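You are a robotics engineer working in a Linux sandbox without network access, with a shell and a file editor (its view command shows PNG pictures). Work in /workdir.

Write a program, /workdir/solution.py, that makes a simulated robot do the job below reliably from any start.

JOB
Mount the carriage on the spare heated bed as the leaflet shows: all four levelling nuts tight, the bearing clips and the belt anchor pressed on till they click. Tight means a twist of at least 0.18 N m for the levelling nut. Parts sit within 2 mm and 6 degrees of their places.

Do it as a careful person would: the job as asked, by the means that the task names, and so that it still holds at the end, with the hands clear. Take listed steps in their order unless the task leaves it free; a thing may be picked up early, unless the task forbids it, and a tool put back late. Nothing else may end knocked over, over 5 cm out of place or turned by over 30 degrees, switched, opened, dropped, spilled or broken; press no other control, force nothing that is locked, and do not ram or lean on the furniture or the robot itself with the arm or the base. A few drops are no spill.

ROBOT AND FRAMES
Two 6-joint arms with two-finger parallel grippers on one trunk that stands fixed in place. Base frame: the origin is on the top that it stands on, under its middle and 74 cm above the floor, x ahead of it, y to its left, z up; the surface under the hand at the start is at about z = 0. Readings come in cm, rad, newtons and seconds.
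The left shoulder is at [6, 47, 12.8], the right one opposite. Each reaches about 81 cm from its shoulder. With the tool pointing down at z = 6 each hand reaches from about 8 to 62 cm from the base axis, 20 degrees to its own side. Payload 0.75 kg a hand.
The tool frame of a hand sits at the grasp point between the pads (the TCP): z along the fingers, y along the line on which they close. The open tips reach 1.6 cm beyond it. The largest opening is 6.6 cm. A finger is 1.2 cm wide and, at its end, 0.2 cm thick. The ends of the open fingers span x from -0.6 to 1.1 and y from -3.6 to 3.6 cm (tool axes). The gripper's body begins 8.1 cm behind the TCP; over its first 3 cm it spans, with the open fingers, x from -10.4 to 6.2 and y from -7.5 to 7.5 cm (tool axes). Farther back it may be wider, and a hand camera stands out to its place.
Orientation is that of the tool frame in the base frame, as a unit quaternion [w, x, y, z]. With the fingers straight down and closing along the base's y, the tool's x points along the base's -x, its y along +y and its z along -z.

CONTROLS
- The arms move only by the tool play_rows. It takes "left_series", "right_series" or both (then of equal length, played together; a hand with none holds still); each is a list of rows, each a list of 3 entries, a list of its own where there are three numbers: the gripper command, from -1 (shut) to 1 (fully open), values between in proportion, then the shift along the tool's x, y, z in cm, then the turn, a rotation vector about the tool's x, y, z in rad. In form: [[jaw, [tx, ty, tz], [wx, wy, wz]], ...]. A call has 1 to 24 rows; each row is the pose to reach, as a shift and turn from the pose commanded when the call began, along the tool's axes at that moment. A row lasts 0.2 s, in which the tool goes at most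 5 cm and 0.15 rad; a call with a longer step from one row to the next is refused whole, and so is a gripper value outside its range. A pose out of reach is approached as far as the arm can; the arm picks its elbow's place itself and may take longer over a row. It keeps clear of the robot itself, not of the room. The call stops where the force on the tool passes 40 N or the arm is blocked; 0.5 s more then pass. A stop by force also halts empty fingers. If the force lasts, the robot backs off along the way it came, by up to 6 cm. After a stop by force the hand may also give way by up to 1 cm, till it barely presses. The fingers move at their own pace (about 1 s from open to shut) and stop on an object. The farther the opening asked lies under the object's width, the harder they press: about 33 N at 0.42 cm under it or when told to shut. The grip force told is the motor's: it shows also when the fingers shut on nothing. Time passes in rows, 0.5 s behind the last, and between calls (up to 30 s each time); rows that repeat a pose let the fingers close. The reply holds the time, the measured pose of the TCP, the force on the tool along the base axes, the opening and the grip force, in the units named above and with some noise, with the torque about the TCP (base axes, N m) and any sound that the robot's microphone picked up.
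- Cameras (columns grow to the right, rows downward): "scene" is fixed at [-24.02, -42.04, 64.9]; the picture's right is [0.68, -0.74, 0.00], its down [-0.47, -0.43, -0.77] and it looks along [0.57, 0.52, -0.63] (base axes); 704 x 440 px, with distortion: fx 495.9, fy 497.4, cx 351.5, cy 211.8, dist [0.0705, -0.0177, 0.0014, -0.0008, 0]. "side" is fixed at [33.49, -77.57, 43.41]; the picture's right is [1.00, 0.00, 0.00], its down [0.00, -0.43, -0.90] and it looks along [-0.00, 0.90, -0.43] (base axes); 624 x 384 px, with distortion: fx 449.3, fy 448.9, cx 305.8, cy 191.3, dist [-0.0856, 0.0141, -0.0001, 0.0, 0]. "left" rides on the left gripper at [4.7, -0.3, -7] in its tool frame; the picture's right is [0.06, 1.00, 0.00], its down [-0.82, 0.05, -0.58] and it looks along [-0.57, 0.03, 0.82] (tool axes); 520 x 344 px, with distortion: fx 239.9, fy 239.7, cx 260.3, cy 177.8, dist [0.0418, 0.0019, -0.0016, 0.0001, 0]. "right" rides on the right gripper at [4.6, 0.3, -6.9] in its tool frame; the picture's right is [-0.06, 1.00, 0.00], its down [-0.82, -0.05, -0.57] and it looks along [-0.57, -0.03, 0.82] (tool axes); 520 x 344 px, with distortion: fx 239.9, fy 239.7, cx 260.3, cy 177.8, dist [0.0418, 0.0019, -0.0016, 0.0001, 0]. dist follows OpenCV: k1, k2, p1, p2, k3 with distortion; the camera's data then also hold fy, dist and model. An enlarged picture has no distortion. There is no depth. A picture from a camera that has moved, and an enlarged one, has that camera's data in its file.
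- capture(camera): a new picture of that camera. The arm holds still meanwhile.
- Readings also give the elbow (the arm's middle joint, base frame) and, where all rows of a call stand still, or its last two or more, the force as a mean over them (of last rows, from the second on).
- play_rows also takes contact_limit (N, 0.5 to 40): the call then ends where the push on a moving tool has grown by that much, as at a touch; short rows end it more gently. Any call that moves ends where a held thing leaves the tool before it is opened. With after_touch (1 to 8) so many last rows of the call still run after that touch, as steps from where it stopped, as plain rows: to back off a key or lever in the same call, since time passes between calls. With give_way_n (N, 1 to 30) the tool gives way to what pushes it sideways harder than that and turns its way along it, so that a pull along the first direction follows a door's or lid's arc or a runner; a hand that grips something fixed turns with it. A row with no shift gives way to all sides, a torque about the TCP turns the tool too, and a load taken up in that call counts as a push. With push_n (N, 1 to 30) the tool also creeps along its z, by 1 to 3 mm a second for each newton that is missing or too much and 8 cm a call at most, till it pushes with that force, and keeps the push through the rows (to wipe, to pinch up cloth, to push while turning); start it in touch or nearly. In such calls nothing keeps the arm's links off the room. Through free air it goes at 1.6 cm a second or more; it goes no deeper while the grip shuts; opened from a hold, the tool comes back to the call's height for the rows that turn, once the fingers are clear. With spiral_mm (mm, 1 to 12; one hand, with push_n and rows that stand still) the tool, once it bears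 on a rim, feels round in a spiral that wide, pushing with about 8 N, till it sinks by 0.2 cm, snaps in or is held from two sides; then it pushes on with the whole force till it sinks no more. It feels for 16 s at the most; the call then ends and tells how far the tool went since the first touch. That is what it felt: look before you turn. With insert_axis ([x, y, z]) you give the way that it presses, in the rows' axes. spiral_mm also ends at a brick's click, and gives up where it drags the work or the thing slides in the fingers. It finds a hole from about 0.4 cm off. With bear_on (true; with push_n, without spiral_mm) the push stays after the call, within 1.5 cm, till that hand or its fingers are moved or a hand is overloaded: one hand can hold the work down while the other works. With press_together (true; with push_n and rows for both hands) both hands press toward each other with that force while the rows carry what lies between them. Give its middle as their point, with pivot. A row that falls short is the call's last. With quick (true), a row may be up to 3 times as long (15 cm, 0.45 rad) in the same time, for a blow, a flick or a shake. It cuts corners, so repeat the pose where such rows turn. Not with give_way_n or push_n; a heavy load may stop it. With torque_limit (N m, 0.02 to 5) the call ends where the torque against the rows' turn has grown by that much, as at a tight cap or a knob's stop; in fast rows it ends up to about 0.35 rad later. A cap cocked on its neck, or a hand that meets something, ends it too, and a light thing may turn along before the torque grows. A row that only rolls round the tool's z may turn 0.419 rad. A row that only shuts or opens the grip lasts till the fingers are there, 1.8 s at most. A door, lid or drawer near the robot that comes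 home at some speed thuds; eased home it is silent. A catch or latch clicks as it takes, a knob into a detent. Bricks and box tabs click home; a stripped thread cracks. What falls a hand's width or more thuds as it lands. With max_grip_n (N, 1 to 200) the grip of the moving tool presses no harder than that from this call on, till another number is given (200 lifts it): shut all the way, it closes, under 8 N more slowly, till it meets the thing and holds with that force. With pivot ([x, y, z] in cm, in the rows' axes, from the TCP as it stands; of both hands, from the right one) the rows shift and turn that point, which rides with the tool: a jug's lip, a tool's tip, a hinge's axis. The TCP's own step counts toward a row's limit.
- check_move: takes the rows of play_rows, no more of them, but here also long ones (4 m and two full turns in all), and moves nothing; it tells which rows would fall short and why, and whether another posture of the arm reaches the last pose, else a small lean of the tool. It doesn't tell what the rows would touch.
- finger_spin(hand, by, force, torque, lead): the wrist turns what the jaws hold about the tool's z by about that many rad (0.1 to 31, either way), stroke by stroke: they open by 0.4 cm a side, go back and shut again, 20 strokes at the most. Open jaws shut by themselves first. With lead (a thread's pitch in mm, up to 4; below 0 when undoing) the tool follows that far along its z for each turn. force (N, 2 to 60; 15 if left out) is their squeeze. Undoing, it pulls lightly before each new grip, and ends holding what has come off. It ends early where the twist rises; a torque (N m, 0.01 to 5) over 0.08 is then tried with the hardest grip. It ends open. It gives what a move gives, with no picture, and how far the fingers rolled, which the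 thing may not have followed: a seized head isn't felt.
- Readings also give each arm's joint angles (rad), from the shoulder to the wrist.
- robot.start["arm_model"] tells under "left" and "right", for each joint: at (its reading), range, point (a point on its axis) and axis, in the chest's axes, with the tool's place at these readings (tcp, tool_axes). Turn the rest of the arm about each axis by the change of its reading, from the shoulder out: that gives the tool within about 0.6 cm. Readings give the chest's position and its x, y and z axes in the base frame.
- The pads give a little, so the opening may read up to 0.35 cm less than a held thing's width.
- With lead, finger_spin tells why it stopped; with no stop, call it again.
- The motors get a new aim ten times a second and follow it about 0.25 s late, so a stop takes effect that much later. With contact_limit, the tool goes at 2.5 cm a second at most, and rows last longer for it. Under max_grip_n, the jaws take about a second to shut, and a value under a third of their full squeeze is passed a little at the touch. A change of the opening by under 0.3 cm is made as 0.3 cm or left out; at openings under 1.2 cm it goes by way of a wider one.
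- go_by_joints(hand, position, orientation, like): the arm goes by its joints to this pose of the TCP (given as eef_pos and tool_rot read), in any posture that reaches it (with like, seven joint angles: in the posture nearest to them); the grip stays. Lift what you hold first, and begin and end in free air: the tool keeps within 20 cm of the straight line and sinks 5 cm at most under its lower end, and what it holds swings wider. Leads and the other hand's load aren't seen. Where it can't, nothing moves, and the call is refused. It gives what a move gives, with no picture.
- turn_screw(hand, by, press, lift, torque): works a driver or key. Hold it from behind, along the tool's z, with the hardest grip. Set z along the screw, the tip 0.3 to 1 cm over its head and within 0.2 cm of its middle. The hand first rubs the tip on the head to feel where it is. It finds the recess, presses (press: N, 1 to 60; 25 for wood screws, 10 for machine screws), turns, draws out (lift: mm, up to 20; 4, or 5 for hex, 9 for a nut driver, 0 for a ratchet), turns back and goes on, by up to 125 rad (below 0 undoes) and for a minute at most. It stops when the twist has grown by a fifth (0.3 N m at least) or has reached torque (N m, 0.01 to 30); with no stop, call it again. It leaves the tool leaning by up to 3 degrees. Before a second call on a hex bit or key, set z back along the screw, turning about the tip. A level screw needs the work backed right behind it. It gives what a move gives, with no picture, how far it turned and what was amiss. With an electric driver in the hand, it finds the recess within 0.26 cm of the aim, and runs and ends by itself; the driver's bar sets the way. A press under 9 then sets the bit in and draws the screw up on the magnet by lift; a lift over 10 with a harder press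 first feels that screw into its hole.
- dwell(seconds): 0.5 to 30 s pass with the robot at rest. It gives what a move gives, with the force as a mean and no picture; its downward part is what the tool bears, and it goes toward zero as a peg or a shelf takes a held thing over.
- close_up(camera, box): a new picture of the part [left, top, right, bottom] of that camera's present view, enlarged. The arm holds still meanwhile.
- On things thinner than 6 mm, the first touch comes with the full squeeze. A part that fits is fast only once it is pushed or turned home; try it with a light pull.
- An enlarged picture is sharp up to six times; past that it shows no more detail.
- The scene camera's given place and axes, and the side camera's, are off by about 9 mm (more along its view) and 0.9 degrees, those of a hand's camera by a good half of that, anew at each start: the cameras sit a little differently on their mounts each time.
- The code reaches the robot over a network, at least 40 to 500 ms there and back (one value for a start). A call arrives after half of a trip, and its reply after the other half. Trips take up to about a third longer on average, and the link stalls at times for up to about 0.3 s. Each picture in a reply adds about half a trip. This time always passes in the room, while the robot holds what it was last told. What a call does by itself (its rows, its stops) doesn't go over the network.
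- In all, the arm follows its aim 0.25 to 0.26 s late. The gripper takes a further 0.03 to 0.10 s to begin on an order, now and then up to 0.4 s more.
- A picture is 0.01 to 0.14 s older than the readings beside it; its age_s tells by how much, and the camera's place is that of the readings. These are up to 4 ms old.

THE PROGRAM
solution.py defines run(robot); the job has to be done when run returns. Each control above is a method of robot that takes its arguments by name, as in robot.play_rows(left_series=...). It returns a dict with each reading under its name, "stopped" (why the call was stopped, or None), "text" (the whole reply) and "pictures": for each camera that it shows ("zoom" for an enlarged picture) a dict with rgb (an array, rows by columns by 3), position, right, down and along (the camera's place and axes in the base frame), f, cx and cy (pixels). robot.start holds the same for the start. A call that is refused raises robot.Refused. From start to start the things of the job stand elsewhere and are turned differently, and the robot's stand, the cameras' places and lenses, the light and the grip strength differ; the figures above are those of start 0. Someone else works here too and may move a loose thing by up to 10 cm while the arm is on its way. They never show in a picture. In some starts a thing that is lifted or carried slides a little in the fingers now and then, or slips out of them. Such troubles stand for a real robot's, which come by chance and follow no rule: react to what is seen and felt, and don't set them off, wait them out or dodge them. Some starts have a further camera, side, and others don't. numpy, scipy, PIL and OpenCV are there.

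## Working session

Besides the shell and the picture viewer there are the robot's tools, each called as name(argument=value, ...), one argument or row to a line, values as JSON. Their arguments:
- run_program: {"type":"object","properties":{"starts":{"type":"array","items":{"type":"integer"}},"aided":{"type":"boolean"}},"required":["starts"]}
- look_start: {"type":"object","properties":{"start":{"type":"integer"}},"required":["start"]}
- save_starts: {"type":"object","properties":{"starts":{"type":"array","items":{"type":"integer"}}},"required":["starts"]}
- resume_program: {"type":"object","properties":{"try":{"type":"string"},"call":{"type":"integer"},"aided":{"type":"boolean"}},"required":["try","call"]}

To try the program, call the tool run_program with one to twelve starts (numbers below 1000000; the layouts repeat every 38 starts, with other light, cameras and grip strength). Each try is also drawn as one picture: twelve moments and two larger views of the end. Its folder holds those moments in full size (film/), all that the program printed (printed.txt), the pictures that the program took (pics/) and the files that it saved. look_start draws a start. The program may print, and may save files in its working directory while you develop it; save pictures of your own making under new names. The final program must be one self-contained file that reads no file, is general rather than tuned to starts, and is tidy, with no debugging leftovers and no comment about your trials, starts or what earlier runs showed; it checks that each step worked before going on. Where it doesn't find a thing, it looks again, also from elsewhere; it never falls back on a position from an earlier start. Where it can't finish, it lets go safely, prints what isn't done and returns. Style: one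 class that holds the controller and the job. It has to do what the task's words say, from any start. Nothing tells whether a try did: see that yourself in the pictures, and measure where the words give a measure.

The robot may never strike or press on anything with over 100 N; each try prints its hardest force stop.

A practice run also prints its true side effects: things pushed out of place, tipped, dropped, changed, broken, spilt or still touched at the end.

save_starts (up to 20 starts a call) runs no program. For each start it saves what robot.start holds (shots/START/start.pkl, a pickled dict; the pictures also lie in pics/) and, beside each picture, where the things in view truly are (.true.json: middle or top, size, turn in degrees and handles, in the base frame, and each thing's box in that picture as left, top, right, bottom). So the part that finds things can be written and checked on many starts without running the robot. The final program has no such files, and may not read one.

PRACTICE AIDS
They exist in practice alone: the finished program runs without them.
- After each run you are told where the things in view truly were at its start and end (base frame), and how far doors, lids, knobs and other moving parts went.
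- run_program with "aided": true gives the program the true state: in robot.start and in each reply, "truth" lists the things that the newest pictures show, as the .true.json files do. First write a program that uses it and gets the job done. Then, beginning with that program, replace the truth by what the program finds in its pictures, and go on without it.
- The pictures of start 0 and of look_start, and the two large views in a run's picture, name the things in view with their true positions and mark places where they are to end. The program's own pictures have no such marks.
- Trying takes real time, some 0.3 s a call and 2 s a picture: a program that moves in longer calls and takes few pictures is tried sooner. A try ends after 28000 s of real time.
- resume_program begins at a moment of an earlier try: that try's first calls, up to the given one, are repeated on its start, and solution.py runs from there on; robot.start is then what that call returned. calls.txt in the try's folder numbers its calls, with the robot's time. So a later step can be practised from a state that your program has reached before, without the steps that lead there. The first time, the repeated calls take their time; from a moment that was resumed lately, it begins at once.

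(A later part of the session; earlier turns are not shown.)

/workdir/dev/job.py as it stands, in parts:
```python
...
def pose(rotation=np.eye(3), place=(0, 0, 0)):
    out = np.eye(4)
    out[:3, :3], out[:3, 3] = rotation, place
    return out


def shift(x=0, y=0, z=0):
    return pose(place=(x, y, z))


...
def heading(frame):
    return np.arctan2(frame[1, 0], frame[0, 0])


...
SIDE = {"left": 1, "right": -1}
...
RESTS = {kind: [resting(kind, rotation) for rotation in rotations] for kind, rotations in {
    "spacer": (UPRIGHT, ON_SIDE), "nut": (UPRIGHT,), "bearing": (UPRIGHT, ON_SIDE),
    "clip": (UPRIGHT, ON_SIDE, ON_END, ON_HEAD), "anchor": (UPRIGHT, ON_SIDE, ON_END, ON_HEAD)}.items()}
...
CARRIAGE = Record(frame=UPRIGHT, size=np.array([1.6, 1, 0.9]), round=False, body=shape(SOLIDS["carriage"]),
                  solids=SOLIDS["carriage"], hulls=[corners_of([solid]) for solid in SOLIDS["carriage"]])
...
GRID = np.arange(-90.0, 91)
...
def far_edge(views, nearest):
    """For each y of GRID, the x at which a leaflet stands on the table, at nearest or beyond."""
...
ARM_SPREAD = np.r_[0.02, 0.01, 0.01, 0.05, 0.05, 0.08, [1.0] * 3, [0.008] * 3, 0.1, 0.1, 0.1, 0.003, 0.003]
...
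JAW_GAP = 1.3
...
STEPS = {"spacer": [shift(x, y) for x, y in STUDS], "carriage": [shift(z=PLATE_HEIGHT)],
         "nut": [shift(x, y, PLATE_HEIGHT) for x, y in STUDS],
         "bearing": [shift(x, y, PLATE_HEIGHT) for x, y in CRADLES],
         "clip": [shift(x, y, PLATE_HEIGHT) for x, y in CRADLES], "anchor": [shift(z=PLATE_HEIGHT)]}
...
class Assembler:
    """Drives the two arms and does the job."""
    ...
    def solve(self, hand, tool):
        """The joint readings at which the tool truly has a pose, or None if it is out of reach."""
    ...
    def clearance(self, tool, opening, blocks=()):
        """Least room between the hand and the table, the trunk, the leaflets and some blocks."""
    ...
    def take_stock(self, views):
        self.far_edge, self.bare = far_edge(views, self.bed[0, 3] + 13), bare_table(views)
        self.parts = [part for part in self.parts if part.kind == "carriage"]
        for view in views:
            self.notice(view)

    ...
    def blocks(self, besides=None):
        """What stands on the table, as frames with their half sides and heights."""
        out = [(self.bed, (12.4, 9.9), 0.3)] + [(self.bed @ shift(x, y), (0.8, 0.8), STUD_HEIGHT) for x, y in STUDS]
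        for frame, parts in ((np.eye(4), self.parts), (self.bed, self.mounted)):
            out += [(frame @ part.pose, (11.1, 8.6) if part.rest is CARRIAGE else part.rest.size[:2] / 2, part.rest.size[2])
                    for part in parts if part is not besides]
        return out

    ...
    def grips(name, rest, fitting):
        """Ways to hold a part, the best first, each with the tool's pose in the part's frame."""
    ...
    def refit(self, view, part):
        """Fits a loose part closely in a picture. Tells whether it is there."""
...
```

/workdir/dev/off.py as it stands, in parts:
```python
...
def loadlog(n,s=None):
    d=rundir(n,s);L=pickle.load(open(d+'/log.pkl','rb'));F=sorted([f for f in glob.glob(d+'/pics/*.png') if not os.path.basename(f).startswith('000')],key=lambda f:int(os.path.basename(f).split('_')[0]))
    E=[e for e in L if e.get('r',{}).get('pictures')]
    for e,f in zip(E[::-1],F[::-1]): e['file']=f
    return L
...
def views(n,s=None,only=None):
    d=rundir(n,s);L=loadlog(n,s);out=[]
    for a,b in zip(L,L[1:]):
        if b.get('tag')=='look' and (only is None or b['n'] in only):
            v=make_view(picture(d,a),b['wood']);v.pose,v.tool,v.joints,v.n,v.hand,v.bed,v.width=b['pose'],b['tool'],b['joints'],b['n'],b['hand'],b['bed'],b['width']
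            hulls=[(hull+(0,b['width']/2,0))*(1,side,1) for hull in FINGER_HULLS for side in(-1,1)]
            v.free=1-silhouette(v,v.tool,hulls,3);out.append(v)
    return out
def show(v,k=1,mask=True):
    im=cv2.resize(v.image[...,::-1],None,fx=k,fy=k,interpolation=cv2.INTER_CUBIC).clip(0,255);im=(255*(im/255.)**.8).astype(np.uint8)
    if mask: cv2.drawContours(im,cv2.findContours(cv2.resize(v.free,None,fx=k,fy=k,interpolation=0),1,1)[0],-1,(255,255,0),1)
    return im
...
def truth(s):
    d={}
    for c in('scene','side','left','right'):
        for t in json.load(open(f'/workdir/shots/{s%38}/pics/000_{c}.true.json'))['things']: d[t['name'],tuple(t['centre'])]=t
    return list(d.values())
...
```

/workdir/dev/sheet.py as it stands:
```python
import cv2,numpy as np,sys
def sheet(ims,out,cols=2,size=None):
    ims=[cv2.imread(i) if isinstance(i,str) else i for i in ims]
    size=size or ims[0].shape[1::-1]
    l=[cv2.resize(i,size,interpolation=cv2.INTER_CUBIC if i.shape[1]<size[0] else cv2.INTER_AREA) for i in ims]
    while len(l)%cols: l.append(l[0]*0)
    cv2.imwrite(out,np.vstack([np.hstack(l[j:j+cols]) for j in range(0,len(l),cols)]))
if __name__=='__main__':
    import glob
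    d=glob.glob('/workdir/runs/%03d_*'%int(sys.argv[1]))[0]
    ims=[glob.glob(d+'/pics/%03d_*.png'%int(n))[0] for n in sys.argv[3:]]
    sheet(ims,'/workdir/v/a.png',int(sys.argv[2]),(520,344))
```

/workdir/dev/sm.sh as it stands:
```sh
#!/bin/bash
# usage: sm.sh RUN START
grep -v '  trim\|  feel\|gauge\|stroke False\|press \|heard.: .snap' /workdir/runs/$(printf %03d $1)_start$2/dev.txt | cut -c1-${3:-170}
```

```bash
cd /workdir; for s in 43 47 52 41; do echo == $s; grep 'misfit\|== fitted\|SLIP\|NOTE\|missed' runs/036_start$s/dev.txt | grep -v "snap" | cut -c1-150 | grep -v '== fitted.*True True'; done
```

```text
== 43
[117 226s] misfit spacer 0.00/0 [ 0.03  0.07 -0.01 -0.07 -0.07  0.05]
[155 284s] misfit spacer 0.00/0 [ 0.06 -0.02  0.01 -0.06 -0.15 -0.01]
[191 338s] misfit spacer 0.98/44 [ 0.05  0.04 -0.   -0.09 -0.26 -0.25]
[253 434s] misfit spacer 0.00/0 [ 0.03  0.05  0.03 -0.11  0.26  0.07]
[292 496s] misfit carriage 1.00/12 [ 0.08  0.15 -0.02  0.1   0.02  0.15]
[402 682s] misfit nut 0.82/62 [-0.18 -0.07  0.18 -0.7  -0.35  0.24]
[536 914s] misfit nut 0.91/164 [-0.12 -0.04  0.2  -0.09 -0.79  0.19]
[658 1128s] misfit nut 0.93/99 [-0.12  0.    0.2  -0.07 -0.74 -0.13]
[804 1392s] misfit nut 0.86/135 [-0.1  -0.05  0.19  0.33 -1.36  0.12]
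[848 1457s] misfit bearing 0.65/196 [ 0.06  0.06 -0.07  0.25  0.48  0.12]
[886 1517s] misfit bearing 0.78/212 [-0.04  0.02 -0.04 -0.32 -0.09 -0.24]
[950 1623s] misfit bearing 0.65/210 [ 0.02 -0.04 -0.05  0.38  0.36 -0.05]
[1016 1738s] misfit bearing 0.69/196 [-0.03  0.04 -0.04 -0.19 -0.26 -0.1 ]
[1065 1804s] misfit clip 0.70/186 [ 0.   -0.02  0.01 -2.16  0.41 -0.02]
[1112 1869s] misfit clip 0.75/200 [ 0.01 -0.02 -0.02  0.65 -0.4  -0.25]
[1168 1948s] misfit clip 0.69/152 [-0.    0.15 -0.08 -0.5   0.39  0.01]
[1260 2088s] misfit clip 0.72/164 [ 0.01  0.01 -0.02 -1.97 -0.2   0.31]
[1334 2207s] misfit anchor 0.62/175 [ 0.   -0.01 -0.01  0.79 -0.04  0.11]
== 47
[106 223s] misfit spacer 0.99/117 [-0.   -0.01 -0.11 -0.11 -0.09  0.2 ]
[151 295s] misfit spacer 0.00/0 [ 0.11 -0.01  0.06 -0.15 -0.15  0.09]
[201 370s] misfit spacer 0.00/0 [ 0.11  0.12 -0.1  -0.11 -0.1  -0.06]
[269 483s] misfit spacer 0.00/0 [ 0.07  0.1   0.04 -0.22  0.09 -0.  ]
[306 544s] misfit carriage 1.00/14 [ 0.04  0.11 -0.03  0.01 -0.1  -0.07]
[488 850s] misfit nut 0.92/92 [-0.25 -0.26  0.38 -0.48 -0.25  0.45]
[604 1076s] misfit nut 0.86/127 [-0.09 -0.04  0.28 -0.18 -1.1   0.02]
[728 1308s] misfit nut 0.78/159 [-0.1  -0.13  0.2   0.01  0.07  0.54]
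[878 1597s] misfit nut 0.95/73 [-0.11 -0.06  0.19 -0.1  -1.44 -0.1 ]
[911 1660s] misfit bearing 0.83/241 [ 0.05  0.04 -0.03 -0.18  0.41 -0.03]
[997 1827s] misfit bearing 0.84/213 [-0.05  0.03 -0.05 -0.17 -0.23  0.  ]
[1035 1888s] misfit bearing 0.75/241 [-0.06  0.05 -0.    0.06 -0.11  0.53]
[1106 2004s] misfit bearing 0.75/167 [-0.05  0.   -0.05 -0.21 -0.03  0.01]
[1176 2125s] misfit clip 0.78/216 [-0.01 -0.    0.01 -1.39  0.69 -0.1 ]
[1246 2249s] misfit clip 0.64/180 [0.01 0.11 0.09 0.18 0.26 0.2 ]
[1317 2357s] misfit clip 0.70/150 [-0.01  0.09 -0.08 -0.84  0.37 -0.07]
[1384 2475s] misfit clip 0.76/204 [ 0.    0.01  0.04 -1.27 -0.19 -0.16]
[1456 2599s] misfit anchor 0.79/287 [-0.02 -0.02 -0.04  0.36 -1.22  0.63]
== 52
[108 196s] misfit spacer 0.92/132 [ 0.04 -0.02 -0.12 -0.09 -0.38  0.19]
[158 261s] misfit spacer 0.00/0 [-0.05 -0.1   0.04 -0.4  -0.16  0.01]
[195 311s] misfit spacer 0.00/0 [ 0.05  0.12  0.01 -0.05  0.   -0.01]
[244 374s] misfit spacer 0.81/90 [-0.1  -0.   -0.1   0.19  0.84  0.1 ]
[281 422s] misfit carriage 1.00/15 [ 0.07  0.02 -0.    0.05 -0.14 -0.33]
[420 636s] misfit nut 0.66/130 [ 0.    0.   -0.05  0.24 -0.87  0.33]
[537 835s] misfit nut 0.74/115 [-0.1   0.04  0.26 -0.61 -1.21  0.39]
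[689 1066s] misfit nut 0.82/106 [-0.12 -0.08  0.17 -0.21  0.29  0.2 ]
[825 1276s] misfit nut 1.00/54 [-0.1   0.    0.24 -0.11 -1.03 -0.04]
[875 1342s] misfit bearing 0.70/287 [-0.04  0.05  0.02  0.22  0.21  0.18]
[946 1437s] misfit bearing 0.78/207 [-0.05  0.02 -0.08  0.06 -0.17 -0.43]
[984 1489s] misfit bearing 0.80/181 [ 0.04  0.   -0.05  0.    0.37  0.9 ]
[1050 1578s] misfit bearing 0.71/175 [-0.07  0.02 -0.07 -0.25 -0.03  0.02]
[1122 1684s] misfit clip 0.77/216 [ 0.01  0.    0.04 -1.65  0.47  0.09]
[1221 1821s] misfit clip 0.64/165 [ 0.01  0.11  0.04  0.16 -0.02 -0.09]
[1278 1902s] misfit clip 0.84/180 [-0.   -0.04 -0.04  0.13  0.73 -0.13]
[1345 1995s] misfit clip 0.68/139 [ 0.   -0.01 -0.01 -1.09 -0.23  0.27]
[1414 2103s] misfit anchor 0.74/253 [-0.02 -0.01 -0.01  0.35 -1.24  0.49]
== 41
[124 222s] misfit spacer 0.98/112 [ 0.1   0.06 -0.13  0.05 -0.27 -0.08]
[195 323s] misfit spacer 0.00/0 [ 0.03  0.04  0.04 -0.17 -0.18 -0.11]
[236 380s] misfit spacer 0.00/0 [ 0.02  0.04  0.04 -0.15 -0.12 -0.16]
[301 474s] misfit spacer 0.00/0 [ 0.01  0.05  0.06 -0.15  0.15  0.03]
[337 523s] misfit carriage 1.00/12 [ 0.05  0.14 -0.04 -0.02 -0.05  0.12]
[507 791s] misfit nut 0.78/95 [-0.31 -0.26  0.35  0.05  0.12  0.18]
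[622 982s] misfit nut 0.92/155 [-0.11 -0.04  0.2   0.18 -0.66 -0.02]
[744 1185s] misfit nut 0.71/185 [-0.11 -0.11  0.15 -0.16  0.13  0.24]
[876 1411s] misfit nut 0.86/130 [-0.1  -0.07  0.23  0.23 -1.05  0.38]
[923 1470s] misfit bearing 0.86/218 [ 0.03  0.04 -0.04  0.27  0.34 -0.02]
[961 1521s] misfit bearing 0.84/212 [-0.04  0.04 -0.05 -0.19 -0.19 -0.02]
[999 1573s] misfit bearing 0.69/198 [-0.    0.03 -0.04 -0.11  0.09  0.36]
[1063 1667s] misfit bearing 0.74/169 [-0.03 -0.04 -0.02 -0.02 -0.3   0.16]
[1134 1772s] misfit clip 0.72/185 [-0.   -0.    0.   -1.3   0.24 -0.11]
[1216 1892s] misfit clip 0.76/196 [ 0.   -0.02 -0.05  0.51 -0.15 -0.31]
[1269 1964s] misfit clip 0.86/234 [-0.01 -0.04 -0.04  0.25  0.8  -0.11]
[1362 2100s] misfit clip 0.71/151 [ 0.01  0.01  0.02 -1.08 -0.51  0.22]
[1432 2205s] misfit anchor 0.79/305 [-0.01 -0.02  0.    0.03 -0.92  0.72]
```

```bash
cd /workdir; dev/sm.sh 36 51 260 | grep -v 'grip \|sight\|misfit' | (head -3; echo; tail -25); echo; dev/sm.sh 36 60 260 | grep -v 'grip \|sight\|misfit' | (head -3; echo; tail -15); grep NOTE runs/036_start60/dev.txt | grep -v snap | cut -c1-300
```

```text
[77 157s] [34.53  8.1   1.1 ] [('ca', 25.0, 36.7), ('sp', 52.1, 3.7), ('nu', 51.6, 9.8), ('cl', 52.8, -3.6), ('be', 46.5, -1.8), ('be', 21.3, 15.5), ('be', 13.0, 6.1), ('sp', 25.2, -8.9), ('cl', 29.6, -19.2), ('cl', 26.2, -27.8), ('cl', 19.5, -26.0), ('an', 22
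[96 186s] picked spacer [ 42.21 -29.98   0.06] [0.55 0.   2.3 ] 1.36
[114 209s] stop 3.12 [0. 0.] [-0.59 -0.02 -3.06]


[76 159s] [35.3  8.   1.1] [('ca', 33.1, 36.9), ('sp', 48.2, 5.4), ('be', 51.8, 10.1), ('be', 51.3, 0.9), ('cl', 49.0, -4.4), ('sp', 20.8, 10.1), ('be', 14.0, 1.3), ('nu', 30.0, -18.8), ('nu', 20.5, -23.8), ('be', 25.4, -11.8), ('sp', 37.7, -32.0), ('nu', 42.9
[84 174s] picked spacer [20.67 10.1   0.05] [0.42 0.1  2.41] 1.4
[100 193s] stop 2.92 [0. 0.] [-0.45  0.07 -2.88]

[1225 1896s] stop 0.48 [0. 0.] [ 0.02 -0.03 -0.48]
[1237 1910s] stop 0.21 [ 0.   -0.06] [-0.09 -0.03 -0.21]
[1245 1920s] == fitted clip True True
[1262 1951s] picked clip [49.03 -4.35 -0.03] [ 0.57 -0.28  2.54] 1.48
[1291 1998s] picked clip [17.63 -0.16 -0.08] [ 0.34 -0.14  2.49] 2.78
[1309 2020s] stop 0.53 [0. 0.] [-0.06 -0.02 -0.53]
[1318 2030s] stop 0.52 [0.   0.02] [ 0.11  0.05 -0.52]
[1327 2040s] stop 0.51 [0.   0.02] [-0.04 -0.03 -0.51]
[1338 2052s] stop 0.53 [0.   0.02] [-0.03 -0.02 -0.53]
[1347 2062s] stop 0.48 [0.   0.04] [ 0.07  0.05 -0.48]
[1361 2078s] stop 0.16 [0.   0.02] [-0.06  0.03 -0.16]
[1369 2088s] == fitted clip True True
[1410 2165s] picked clip [ 31.99 -32.61  -0.11] [0.38 0.07 2.43] 2.78
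[1428 2191s] stop 0.21 [0. 0.] [-0.   -0.07 -0.21]
[1435 2200s] == fitted clip True True
[202 333s] NOTE play_rows {'stopped': 'stopped in row 1 (right hand): the force on the tool passed its limit at 40 N (the readings are from after the stop); the commanded pose is now the measured one'}
```

```bash
cd /workdir; ls runs/036_start51; ls runs/036_start51/pics | wc -l; cat runs/036_start51/printed.txt; cat dev/off.py; cat dev/fs.py; cat dev/harness.py
```

```text
calls.txt
dev.txt
film
film.png
log.pkl
pics
printed.txt
solution.py
518
Not done: no bearing could be picked up. Still to be mounted: {'bearing': 1, 'clip': 4, 'anchor': 1}
press None stops None
import sys,os,glob,pickle,json; os.chdir('/workdir'); sys.path.insert(0,'/workdir/dev')
from job import *
from sheet import sheet
np.set_printoptions(precision=2,suppress=True,linewidth=200)
def rundir(n,s=None): return glob.glob('/workdir/runs/%03d_start%s*'%(n,'' if s is None else s))[0] if s is None else '/workdir/runs/%03d_start%d'%(n,s)
def loadlog(n,s=None):
    d=rundir(n,s);L=pickle.load(open(d+'/log.pkl','rb'));F=sorted([f for f in glob.glob(d+'/pics/*.png') if not os.path.basename(f).startswith('000')],key=lambda f:int(os.path.basename(f).split('_')[0]))
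    E=[e for e in L if e.get('r',{}).get('pictures')]
    for e,f in zip(E[::-1],F[::-1]): e['file']=f
    return L
def picture(d,e):
    (c,p),=e['r']['pictures'].items();p=dict(p);p['rgb']=cv2.imread(e['file'])[...,::-1];return p
def views(n,s=None,only=None):
    d=rundir(n,s);L=loadlog(n,s);out=[]
    for a,b in zip(L,L[1:]):
        if b.get('tag')=='look' and (only is None or b['n'] in only):
            v=make_view(picture(d,a),b['wood']);v.pose,v.tool,v.joints,v.n,v.hand,v.bed,v.width=b['pose'],b['tool'],b['joints'],b['n'],b['hand'],b['bed'],b['width']
            hulls=[(hull+(0,b['width']/2,0))*(1,side,1) for hull in FINGER_HULLS for side in(-1,1)]
            v.free=1-silhouette(v,v.tool,hulls,3);out.append(v)
    return out
def show(v,k=1,mask=True):
    im=cv2.resize(v.image[...,::-1],None,fx=k,fy=k,interpolation=cv2.INTER_CUBIC).clip(0,255);im=(255*(im/255.)**.8).astype(np.uint8)
    if mask: cv2.drawContours(im,cv2.findContours(cv2.resize(v.free,None,fx=k,fy=k,interpolation=0),1,1)[0],-1,(255,255,0),1)
    return im
def dots(im,v,fit,k):
    if fit.count:
        r=edge_errors(v,fit.pose,fit.edges)
        for p,e in zip(project(v,fit.pose,fit.edges.points),r): cv2.circle(im,tuple(np.round(((p+.5)*k-.5)*16).astype(int)),16,(0,255,0) if abs(e)<max(1,v.focal[0]/500) else (255,0,255),-1,cv2.LINE_AA,4)
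def hueim(v):
    hue_mask(v,'wood');c=np.array([(90,130,170),(120,0,255),(0,0,130),(0,255,255),(0,130,255),(255,0,0),(230,230,230),(0,0,0)],np.uint8)
    return c[v.hues]*v.free[...,None]
def truth(s):
    d={}
    for c in('scene','side','left','right'):
        for t in json.load(open(f'/workdir/shots/{s%38}/pics/000_{c}.true.json'))['things']: d[t['name'],tuple(t['centre'])]=t
    return list(d.values())
def fitsheet(n,s,calls,cols=2,k=1.5,out='/workdir/v/a.png',draw=True):
    L=loadlog(n,s);ims=[]
    for v in views(n,s,calls):
        im=show(v,k,False)
        for e in L:
            if draw and e.get('tag')=='fit' and e['view']==v.n: dots(im,v,Record(**e),k)
        cv2.putText(im,'%d '%v.n+' '.join('%.2f/%d'%(e['score'],e['count']) for e in L if e.get('tag')=='fit' and e['view']==v.n)[:70],(5,20),0,.6,(255,255,255),2)
        ims.append(im)
    sheet(ims,out,cols)
def wire(im,v,frame,solids,k,col=(0,255,0)):
    for base,way,m in solids:
        for ring in (base,base+way):
            P=np.concatenate([np.linspace(a,b,6) for a,b in zip(ring,np.roll(ring,-1,0))])
            cv2.polylines(im,[np.round(((project(v,frame,P)+.5)*k-.5)*16).astype(np.int32)],True,col,1,cv2.LINE_AA,4)
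from off import *
a=sys.argv;n,s=int(a[1]),int(a[2]);calls=[int(x) for x in a[3].split(',')] if len(a)>3 else None
if calls is None: print([(e['n'],e['hand'][0]) for e in loadlog(n,s) if e.get('tag')=='look'])
else: fitsheet(n,s,calls,int(a[4]) if len(a)>4 else 2,float(a[5]) if len(a)>5 else 1.3,draw=len(a)<7)
import pickle, time, numpy as np
class Logged:
    def __init__(s,robot):
        s._r=robot;s.start=robot.start;s.Refused=robot.Refused;s.log=[];s.n=0;s.t0=time.time()
    def __getattr__(s,name):
        f=getattr(s._r,name)
        def g(**kw):
            try: r=f(**kw)
            except s.Refused as e:
                s.log.append(dict(n=s.n,name=name,kw=kw,refused=str(e)));raise
            s.n+=1
            rr={k:v for k,v in r.items() if k!='pictures'}
            rr['pictures']={c:{k:v for k,v in p.items() if k!='rgb'} for c,p in r.get('pictures',{}).items()}
            s.log.append(dict(n=s.n,name=name,kw=kw,r=rr,t=time.time()-s.t0));return r
        return g
    def note(s,tag,**kw): s.log.append(dict(n=s.n,name='note',tag=tag,**kw))
    def save(s): pickle.dump(s.log,open('log.pkl','wb'))
```

```bash
cd /workdir; dev/sm.sh 36 51 600 | head -1;  dev/sm.sh 36 51 200 | grep -v 'grip \|sight\|misfit' | tail -22
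```

```text
[77 157s] [34.53  8.1   1.1 ] [('ca', 25.0, 36.7), ('sp', 52.1, 3.7), ('nu', 51.6, 9.8), ('cl', 52.8, -3.6), ('be', 46.5, -1.8), ('be', 21.3, 15.5), ('be', 13.0, 6.1), ('sp', 25.2, -8.9), ('cl', 29.6, -19.2), ('cl', 26.2, -27.8), ('cl', 19.5, -26.0), ('an', 22.2, -17.8), ('sp', 42.1, -23.1), ('sp', 36.3, -33.3), ('nu', 48.4, -19.9), ('nu', 47.5, -10.1), ('nu', 55.1, -24.2), ('be', 55.8, -15.9), ('be', 47.2, 3.5)]
[975 1532s] picked bearing [ 55.71 -15.98   0.04] [0.7  0.09 2.3 ] 2.28
[1006 1580s] picked bearing [18.16  1.37 -0.02] [0.11 0.   2.13] 2.28
[1020 1596s] stop 0.30 [0. 0.] [-0.06  0.02 -0.3 ]
[1036 1615s] stop 0.28 [0.   0.06] [-0.08 -0.02 -0.28]
[1051 1633s] stop 0.31 [0.   0.08] [-0.02 -0.05 -0.31]
[1061 1643s] stop 0.29 [ 0.   -0.08] [-0.    0.13 -0.29]
[1074 1658s] stop 0.25 [0.   0.12] [ 0.01 -0.08 -0.25]
[1084 1668s] stop 0.30 [ 0.   -0.08] [-0.03  0.16 -0.3 ]
[1095 1680s] stop 0.06 [ 0.02 -0.06] [ 0.08 -0.   -0.06]
[1099 1684s] == fitted bearing True True
[1120 1716s] picked bearing [46.4  -2.07  0.13] [0.67 0.35 2.25] 1.38
[1150 1758s] picked bearing [18.05 -0.32 -0.06] [0.01 0.01 2.16] 2.3
[1164 1776s] stop 0.24 [0. 0.] [ 0.05  0.01 -0.24]
[1174 1786s] stop 0.29 [ 0.   -0.06] [-0.   -0.1  -0.29]
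[1189 1804s] stop 0.28 [0.   0.08] [ 0.02  0.05 -0.28]
[1200 1816s] stop 0.31 [ 0.   -0.04] [ 0.01 -0.09 -0.31]
[1212 1829s] stop 0.29 [0.   0.12] [ 0.04  0.19 -0.29]
[1222 1839s] stop 0.26 [ 0.02 -0.02] [-0.07 -0.14 -0.25]
[1232 1850s] stop 0.31 [ 0.02 -0.02] [-0.04 -0.06 -0.31]
[1241 1860s] stop 0.32 [0.  0.1] [-0.05  0.21 -0.32]
[1252 1871s] stop 0.17 [0.  0.1] [-0.04 -0.02 -0.17]
[1256 1875s] == fitted bearing True True
```

```bash
cd /workdir/dev; python fs.py 36 51 | tr ')' '\n' | tail -120 | tr '\n' ' '; python -c "
from off import *
for t in truth(51): print(t['name'],t['centre'],t.get('turn'))"
```

```text
, (899, 'l' , (903, 'l' , (906, 'l' , (910, 'l' , (912, 'l' , (926, 'l' , (929, 'l' , (930, 'l' , (941, 'l' , (945, 'l' , (948, 'l' , (951, 'l' , (955, 'l' , (958, 'l' , (965, 'r' , (967, 'r' , (994, 'l' , (996, 'l' , (1011, 'l' , (1014, 'l' , (1015, 'l' , (1023, 'l' , (1024, 'l' , (1039, 'l' , (1040, 'l' , (1054, 'l' , (1055, 'l' , (1064, 'l' , (1065, 'l' , (1077, 'l' , (1078, 'l' , (1087, 'l' , (1088, 'l' , (1099, 'l' , (1106, 'r' , (1108, 'r' , (1139, 'r' , (1141, 'r' , (1155, 'r' , (1158, 'r' , (1159, 'r' , (1167, 'r' , (1168, 'r' , (1177, 'r' , (1178, 'r' , (1192, 'r' , (1193, 'r' , (1203, 'r' , (1204, 'r' , (1215, 'r' , (1216, 'r' , (1225, 'r' , (1226, 'r' , (1235, 'r' , (1236, 'r' , (1244, 'r' , (1245, 'r' , (1256, 'r' , (1263, 'l' , (1266, 'l' , (1268, 'l' , (1270, 'l' , (1274, 'l' , (1276, 'l' , (1282, 'r' , (1284, 'r' , (1286, 'r' , (1288, 'r' , (1290, 'r' , (1293, 'r' , (1299, 'l' , (1301, 'l' , (1303, 'l' , (1307, 'l' , (1309, 'l' , (1315, 'r' , (1317, 'r' , (1319, 'r' , (1321, 'r' , (1323, 'r' , (1329, 'l' , (1332, 'l' , (1334, 'l' , (1336, 'l' , (1340, 'l' , (1342, 'l' , (1348, 'r' , (1350, 'r' , (1352, 'r' , (1354, 'r' , (1356, 'r' , (1362, 'l'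 , (1365, 'l' , (1367, 'l' , (1369, 'l' , (1373, 'l' , (1375, 'l' , (1381, 'r' , (1383, 'r' , (1385, 'r' , (1387, 'r' , (1389, 'r' , (1395, 'l' , (1398, 'l' , (1400, 'l' , (1402, 'l' , (1406, 'l' , (1408, 'l' , (1414, 'r' , (1416, 'r' , (1418, 'r' , (1420, 'r' , (1422, 'r' , (1428, 'l' , (1431, 'l' , (1434, 'l' , (1438, 'l' , (1442, 'l' , (1445, 'l' ] bed carriage [25.1, 36.4, 1.5] None
silicone spacer [51.8, 3.1, 0.9] None
linear bearing [21.1, 15.2, 0.7] None
silicone spacer [36.8, -33.3, 0.9] None
linear bearing [46.7, -2.1, 0.7] None
silicone spacer [42.4, -23.1, 0.9] None
linear bearing [47.3, 3.1, 0.7] None
silicone spacer [25.5, -9.1, 0.9] None
linear bearing [56.0, -16.0, 0.7] None
levelling nut [55.4, -24.2, 0.5] None
levelling nut [48.7, -19.9, 0.5] None
levelling nut [51.3, 9.2, 0.5] None
levelling nut [47.8, -10.2, 0.5] None
bearing clip [19.9, -26.1, 1.0] None
bearing clip [30.0, -19.3, 1.0] None
bearing clip [53.0, -3.8, 1.0] None
```

View /workdir/runs/036_start51/film.png

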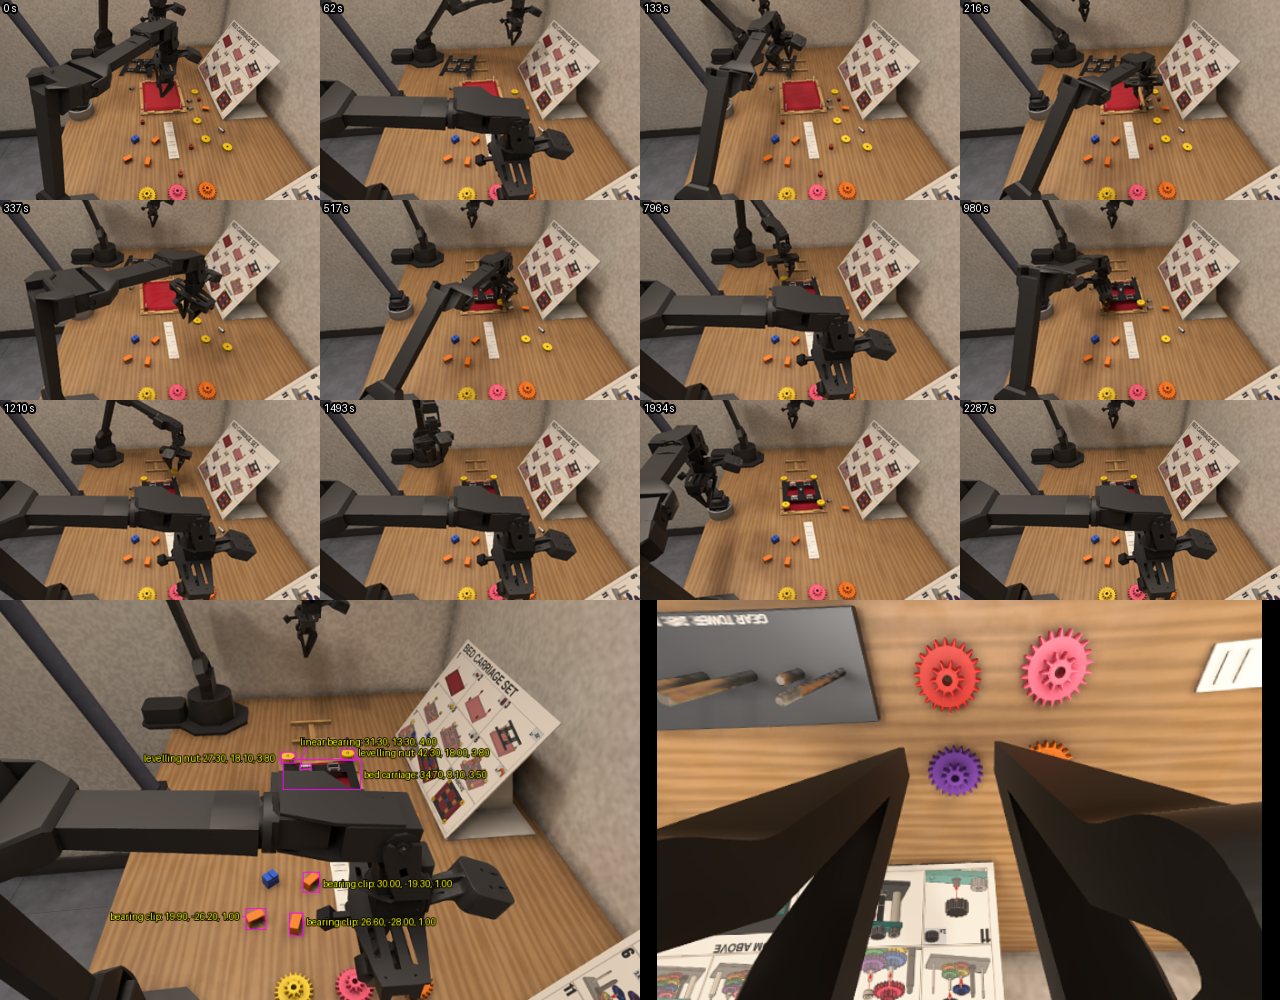

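```bash
cd /workdir/dev; cat >> off.py <<'E'
def mock(bed,V=None):
    j=Assembler.__new__(Assembler);j.say=print;j.bed=bed;j.parts=[];j.mounted=[];j.far_edge=np.full(len(GRID),bed[0,3]+18)
    j.arms={h:Record(errors=np.zeros(len(ARM_SPREAD)),command=None,opening=6.6,held=None,fingers=None,sightings=[]) for h in SIDE}
    if V: j.take_stock(V)
    return j
E
cat > t1.py <<'E'
from off import *
V=views(36,51,[1263,1266,1268,1270,1274,1276,1282,1284,1286,1288,1290,1293]);j=mock(V[0].bed,V)
print([(p.kind[:2],*p.pose[:2,3].round(1).tolist(),round(heading(p.pose)*57)) for p in j.parts]);print(j.far_edge[50:130:4])
ims=[]
for v in V:
    im=show(v,1);cv2.putText(im,'%d'%v.n,(5,20),0,.6,(255,255,255),2);ims.append(im)
sheet(ims,'/workdir/v/a.png',3)
E
python t1.py
```

```text
[('be', 47.6, 3.4, 131), ('cl', 52.8, -3.7, 155), ('nu', 42.9, -4.7, 0), ('cl', 29.6, -19.1, 48), ('cl', 26.2, -27.8, 72), ('cl', 19.5, -26.0, 24), ('an', 22.3, -17.8, 24)]
[79.5 79.5 79.5 79.5 79.5 79.5 79.5 58.5 58.5 58.5 58.5 58.5 58.5 58.5 58.5 58.5 58.5 58.5 58.5 67.5]
```

View /workdir/v/a.png

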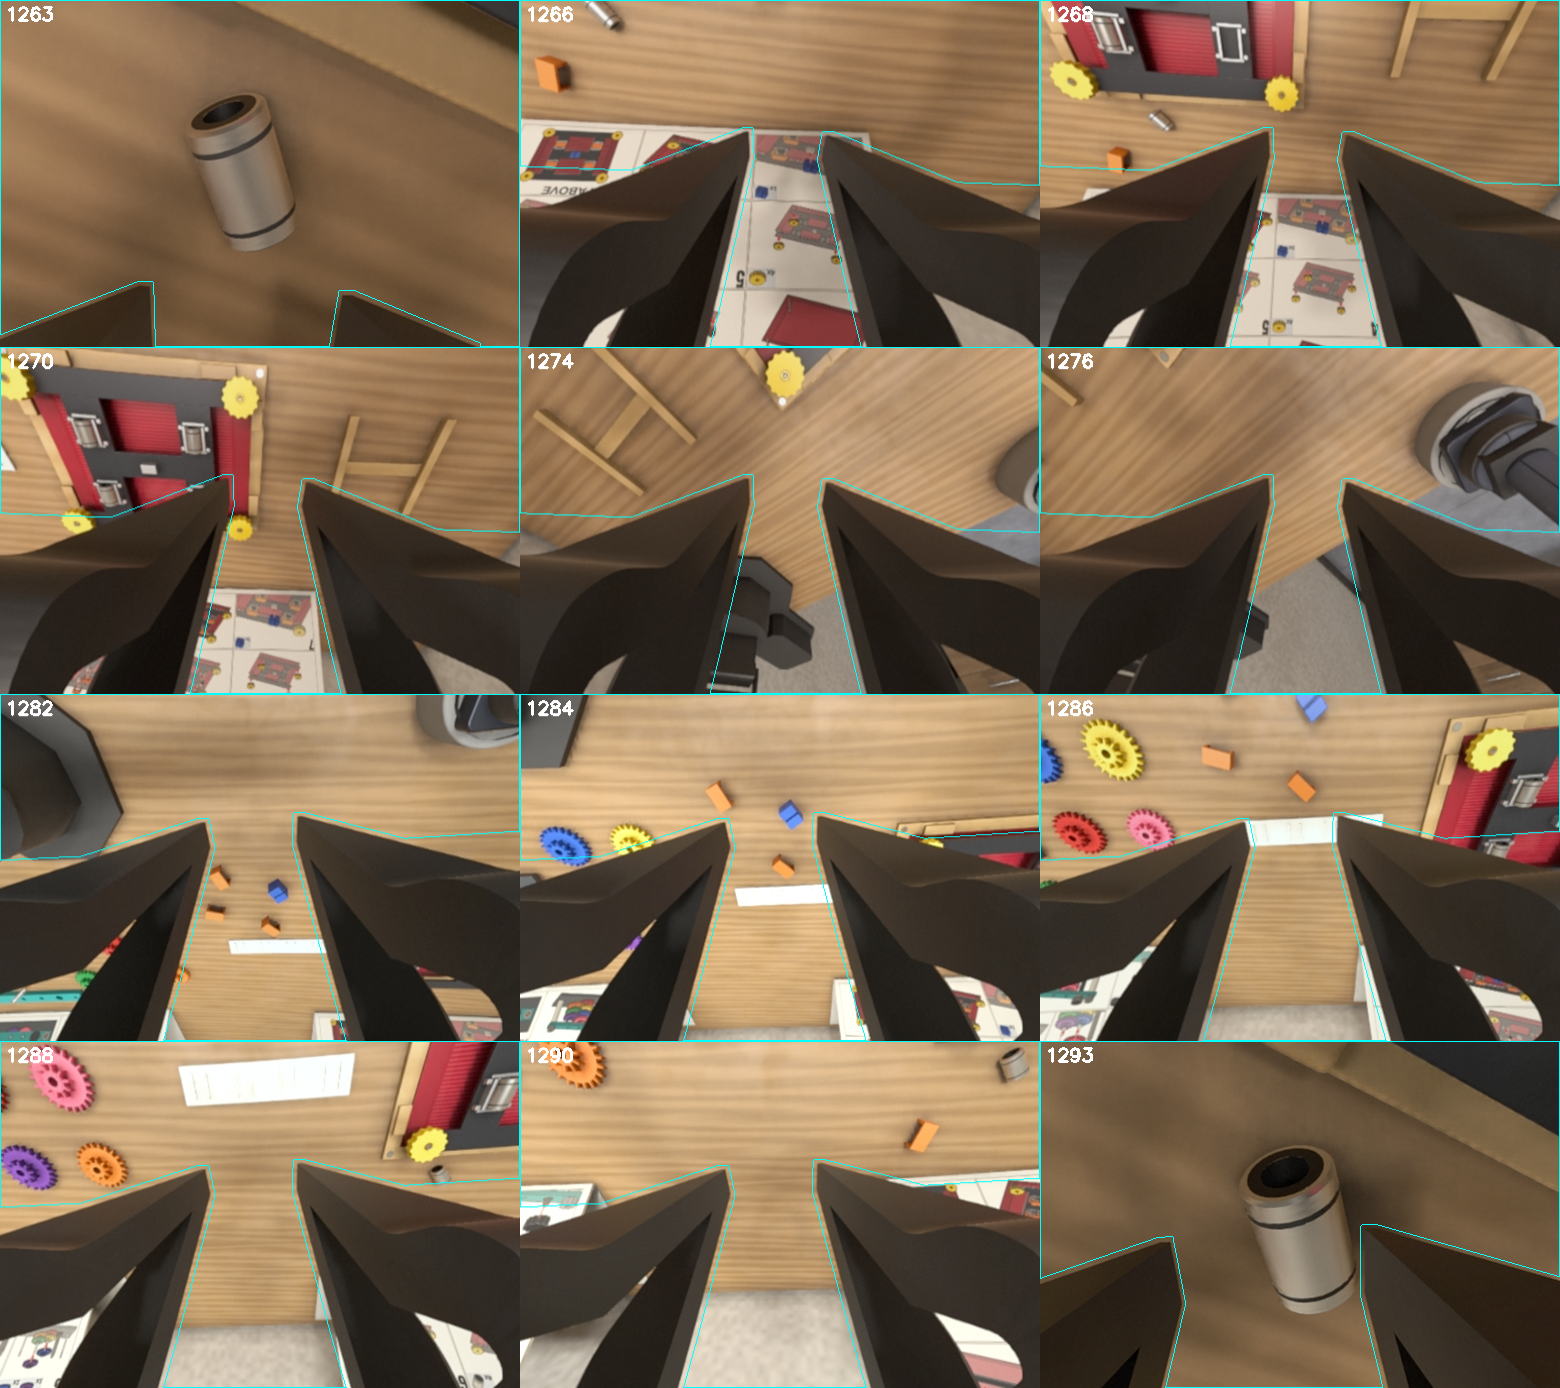

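```bash
cd /workdir/dev; ./sm.sh 36 60 700 | head -1; python -c "
from off import *
for t in truth(60): print(t['name'],t['centre'], {k:v for k,v in t.items() if 'turn' in k})
print(truth(60)[0])
B=pickle.load(open('dev/beds2.pkl','rb'));print(type(B),len(B))
"; ./sm.sh 36 60 150 | sed -n 8,22p; ./sm.sh 36 67 400 | tail -8;  cat ../runs/036_start67/printed.txt | tail -8; ./sm.sh 36 74 400 | tail -4;cat ../runs/036_start74/printed.txt | tail -14
```

```text
[76 159s] [35.3  8.   1.1] [('ca', 33.1, 36.9), ('sp', 48.2, 5.4), ('be', 51.8, 10.1), ('be', 51.3, 0.9), ('cl', 49.0, -4.4), ('sp', 20.8, 10.1), ('be', 14.0, 1.3), ('nu', 30.0, -18.8), ('nu', 20.5, -23.8), ('be', 25.4, -11.8), ('sp', 37.7, -32.0), ('nu', 42.9, -19.7), ('nu', 30.7, -27.3), ('cl', 43.7, -9.0), ('sp', 54.3, -20.1), ('cl', 67.9, -16.9)]
bed carriage [32.6, 36.8, 1.9] {}
silicone spacer [47.6, 5.2, 0.9] {}
linear bearing [51.2, 10.0, 0.7] {}
silicone spacer [20.2, 10.1, 0.9] {}
linear bearing [13.6, 1.6, 0.7] {}
silicone spacer [37.1, -31.9, 0.9] {}
linear bearing [24.9, -11.8, 0.7] {}
silicone spacer [53.7, -20.1, 0.9] {}
linear bearing [50.7, 0.9, 0.7] {}
levelling nut [20.1, -23.8, 0.5] {}
levelling nut [30.1, -27.2, 0.5] {}
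levelling nut [42.3, -19.7, 0.5] {}
levelling nut [29.4, -18.8, 0.5] {}
bearing clip [43.8, -9.0, 1.0] {}
bearing clip [67.1, -16.9, 1.0] {}
bearing clip [31.5, -32.7, 1.0] {}
{'name': 'bed carriage', 'centre': [32.6, 36.8, 1.9], 'size': [22.2, 17.2, 1.3], 'yaw': -177.0, 'tilt': 0, 'foot_top_z': [1.2, 2.5]}
<class 'dict'> 38
[140 250s] stop 3.05 [0. 0.] [-0.56 -0.08 -3.  ]
[145 256s] sight spacer 0.97/73 [ 0.04  0.01  0.04 -0.3   0.02 -0.  ]
[145 256s] misfit spacer 0.88/53 [ 0.04  0.05 -0.   -0.2   0.11  0.04]
[145 256s] == fitted spacer True True
[164 285s] picked spacer [ 54.21 -20.08   0.02] [0.21 0.02 2.29] 1.51
[183 309s] stop 2.89 [0. 0.] [ 0.12 -0.04 -2.89]
[188 315s] sight spacer 0.95/56 [ 0.05  0.1  -0.04 -0.1  -0.16  0.02]
[188 315s] misfit spacer 0.00/0 [ 0.05  0.1  -0.04 -0.1  -0.16  0.02]
[188 315s] == fitted spacer True True
[202 333s] NOTE play_rows {'stopped': 'stopped in row 1 (right hand): the force on the tool passed its limit at 40 N (the readings are from after the 
[203 334s] picked spacer [ 37.69 -31.95   0.02] [0.31 0.1  2.12] 1.4
[235 386s] picked spacer [20.13  1.99  0.04] [ 0.21 -0.07  2.15] 1.3
[253 410s] stop 3.92 [0. 0.] [-0.07  0.2  -3.92]
[263 420s] stop 3.08 [0. 0.] [-0.01 -0.2  -3.07]
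[268 427s] sight spacer 0.89/63 [-0.03  0.02  0.   -0.01  0.22 -0.13]
[73 155s] [34.47 18.2   1.1 ] [('ca', 29.7, 49.4), ('nu', 50.8, 15.5), ('sp', 46.1, 10.8), ('nu', 50.4, 5.3), ('sp', 18.2, 12.3), ('nu', 19.8, 6.8), ('be', 8.6, 0.6), ('be', 16.7, 20.1), ('sp', 25.4, -9.7), ('nu', 19.7, -9.6), ('be', 13.0, -5.7), ('cl', 28.9, -17.6), ('cl', 26.2, 0.1), ('cl', 45.9, -7.2), ('sp', 51.7, -1.0), ('be', 55.8, -12.8), ('be', 47.0, -19.3), ('an', 49.1, -13.5), ('cl', 62.
[87 181s] picked spacer [18.76 12.52  0.01] [ 0.27 -0.13  2.31] 1.25
[103 206s] stop 3.52 [0. 0.] [ 0.07 -0.06 -3.52]
[110 213s] stop 3.50 [0.02 0.  ] [-0.03  0.02 -3.5 ]
[120 224s] stop 2.92 [0.04 0.04] [-0.12  0.14 -2.92]
[125 231s] sight spacer 0.90/61 [-0.07 -0.    0.02 -0.93 -0.42  0.1 ]
[125 231s] misfit spacer 0.00/0 [-0.07 -0.    0.02 -0.93 -0.42  0.1 ]
[125 231s] == fitted spacer True True
  File "solution.py", line 1237, in cost
    return self.effort(hand, tool) + 0.07 * tool[:2, 0] @ (self.bed[:2, 3] - place[:2, 3])
           ~~~~~~~~~~~^^^^^^^^^^^^
  File "solution.py", line 1218, in effort
    return 0.2 * abs(joints[5]) + 0.5 * abs(joints[3]) + 5 * max(0, STEADY_ELBOW + 0.15 - joints[2])
                     ~~~~~~^^^
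TypeError: 'NoneType' object is not subscriptable
press None stops None
[275 519s] sight spacer 0.74/52 [-0.07  0.03 -0.07 -0.92  0.12  0.03]
[275 519s] misfit spacer 0.00/0 [-0.07  0.03 -0.07 -0.92  0.12  0.03]
[275 519s] == fitted spacer True True
[295 559s] picked carriage [49.41 43.04  1.41] [0.31 0.06 1.68] 0.96
  File "solution.py", line 1640, in call
    r=super().call(control,**k)
  File "solution.py", line 745, in call
    reply = getattr(self.robot, control)(**arguments)
  File "/workdir/dev/harness.py", line 8, in g
    try: r=f(**kw)
           ~^^^^^^
           ~~~~~~~~~~~~^^
Refused: row 2 steps farther than a row can; nothing moved
press None stops None
```

View /workdir/runs/036_start60/film.png

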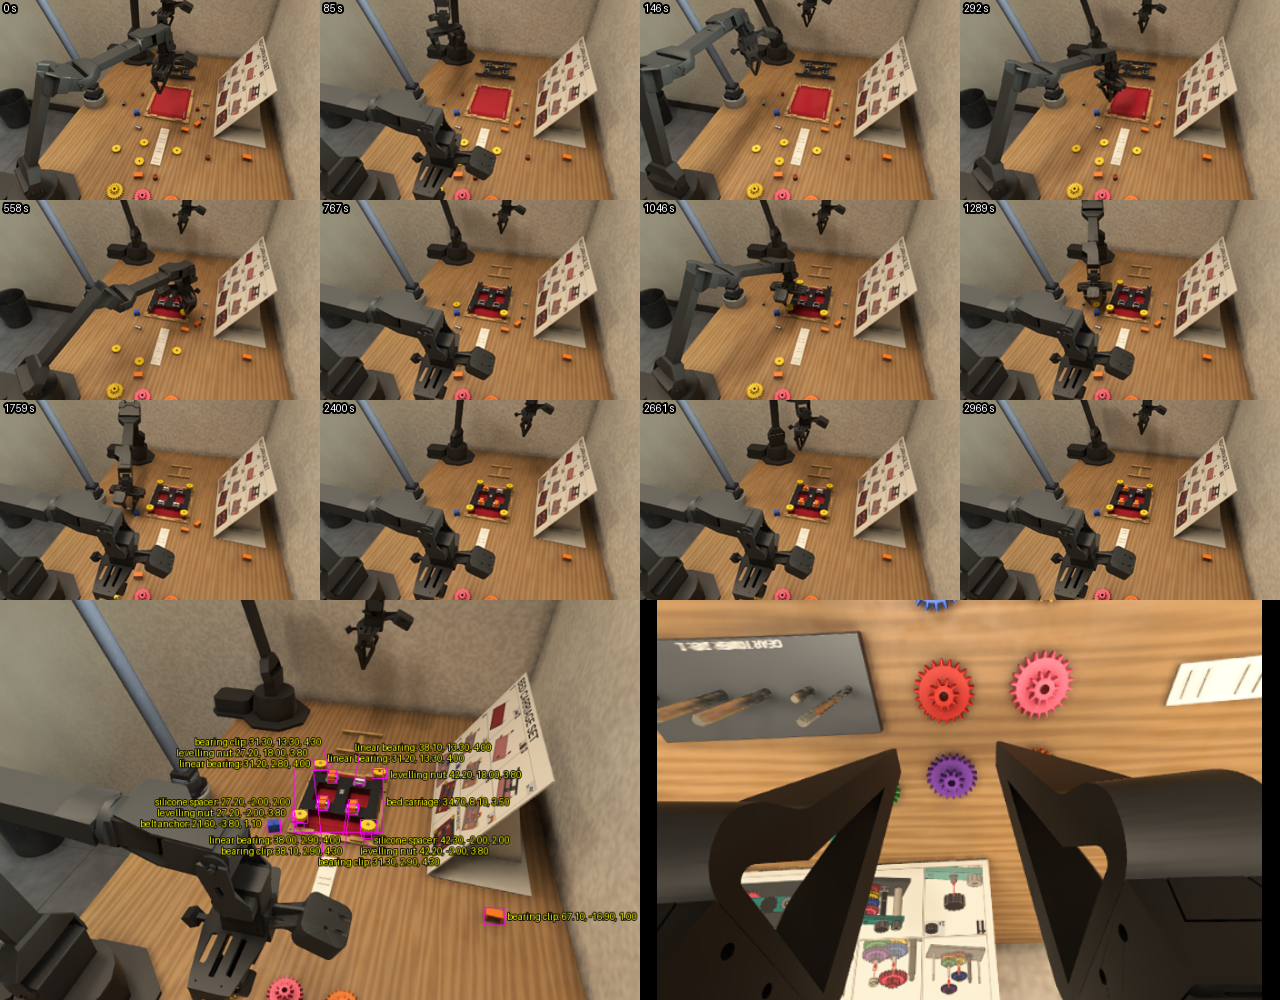

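```bash
cd /workdir/dev; cat > t2.py <<'E'
from off import *
V=views(36,51,[1263,1266,1268,1270,1274,1276,1282,1284,1286,1288,1290,1293]);j=mock(V[0].bed,V)
j.parts=[p for p in j.parts if p.kind!='nut']
p=j.parts[0];print(j.refit(V[0],p),p.pose[:3,3],heading(p.pose)*57)
for k in('spacer','carriage','nut'):
    for s in STEPS[k]: j.mounted.append(Record(kind=k,rest=CARRIAGE if k=='carriage' else RESTS[k][0],pose=s))
for h in SIDE:
  for g in j.grips('bearing',p.rest,False):
    t=p.pose@g.tool;q=j.solve(h,t);q2=j.solve(h,shift(z=4)@t)
    if q is not None: print(h,g.style,q[2].round(2),q2 is not None,round(j.clearance(t,g.width+JAW_GAP,j.blocks(p)),2),round(j.clearance(t,g.width+JAW_GAP),2),round(j.clearance(shift(z=4)@t,g.width+JAW_GAP),2))
for s in (41,43,47,51,52,60,67,74):
    L=loadlog(36,s);ns=[e['n'] for e in L if e.get('tag')=='look'];n0=int(open(f'/workdir/runs/036_start{s}/dev.txt').readline()[1:].split()[0])
    V=views(36,s,[n for n in ns if n<=n0]);V=[v for v in V if v.pose[2,3]>24];j=mock(V[-1].bed,V)
    print(s,j.bed[:2,3],' '.join('%d:%d'%(y,x) for y,x,x0 in zip(GRID[1:],j.far_edge[1:],j.far_edge) if abs(x-x0)>0))
E
python t2.py
```

```text
True [47.03  3.07  0.04] 129.45259476731016
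left (-10, 180) 0.85 True -0.24 0.98 4.98
left (-20, 180) 1.16 True -0.24 0.96 4.96
left (-30, 180) 1.39 True -0.24 0.94 4.94
left (-38, 180) 1.54 True -0.42 0.93 4.93
right (20, 90) 0.8 True -0.24 0.99 4.99
right (-20, 270) 0.74 True -0.19 0.96 4.96
right (30, 90) 1.11 True -0.4 0.99 4.99
right (-30, 270) 1.07 True -0.24 0.94 4.94
right (38, 90) 1.29 True -0.96 0.99 4.99
right (-38, 270) 1.26 True -0.42 0.93 4.93
41 [34.63  7.91] -63:64 -62:62 -61:61 -60:60 -59:58 -58:57 -42:79 -12:59 -4:58 35:60 36:64 37:66 38:68 39:74 40:78 41:79 58:65 59:47
43 [30.16 17.88] -52:84 -51:70 -50:68 -49:66 -48:64 -47:62 -46:58 -32:74 -2:52 -1:51 18:50 44:51 45:56 46:58 47:61 48:66 49:68 50:72 51:74 67:56 69:43
47 [34.83  8.49] -61:62 -60:61 -59:59 -58:58 -41:69 -40:80 -15:79 -11:67 -10:58 35:61 36:66 37:74 38:76 39:78 41:79 58:72 59:47
51 [34.53  8.1 ] -68:69 -67:68 -66:65 -65:64 -64:61 -63:60 -62:58 -61:57 -42:79 -12:58 35:61 36:64 37:70 38:72 39:76 40:79 58:47
52 [34.51  7.77] -73:88 -72:76 -71:74 -70:72 -69:71 -68:69 -67:68 -66:67 -65:64 -63:61 -62:60 -61:58 -60:56 -42:79 -17:58 -5:57 5:56 29:62 30:66 31:76 32:78 34:79 57:50 58:47
60 [35.3  8. ] -66:72 -65:71 -64:69 -63:67 -62:66 -61:65 -60:62 -59:60 -58:59 -57:58 -42:80 -12:72 -11:56 26:57 36:61 37:67 38:68 39:72 40:76 41:79 42:80 58:48
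67 [34.47 18.2 ] -57:83 -56:71 -55:69 -54:67 -53:66 -51:63 -50:61 -49:59 -48:58 -32:59 -31:80 -21:79 -4:56 19:55 42:57 43:62 44:67 45:71 46:76 47:78 68:53 69:47
74 [34.95  8.17] -62:83 -61:71 -60:69 -59:61 -58:59 -57:58 -42:59 -41:80 -15:73 -14:57 31:58 32:63 33:68 34:72 35:77 36:79 39:55 52:79 58:48 59:47
```

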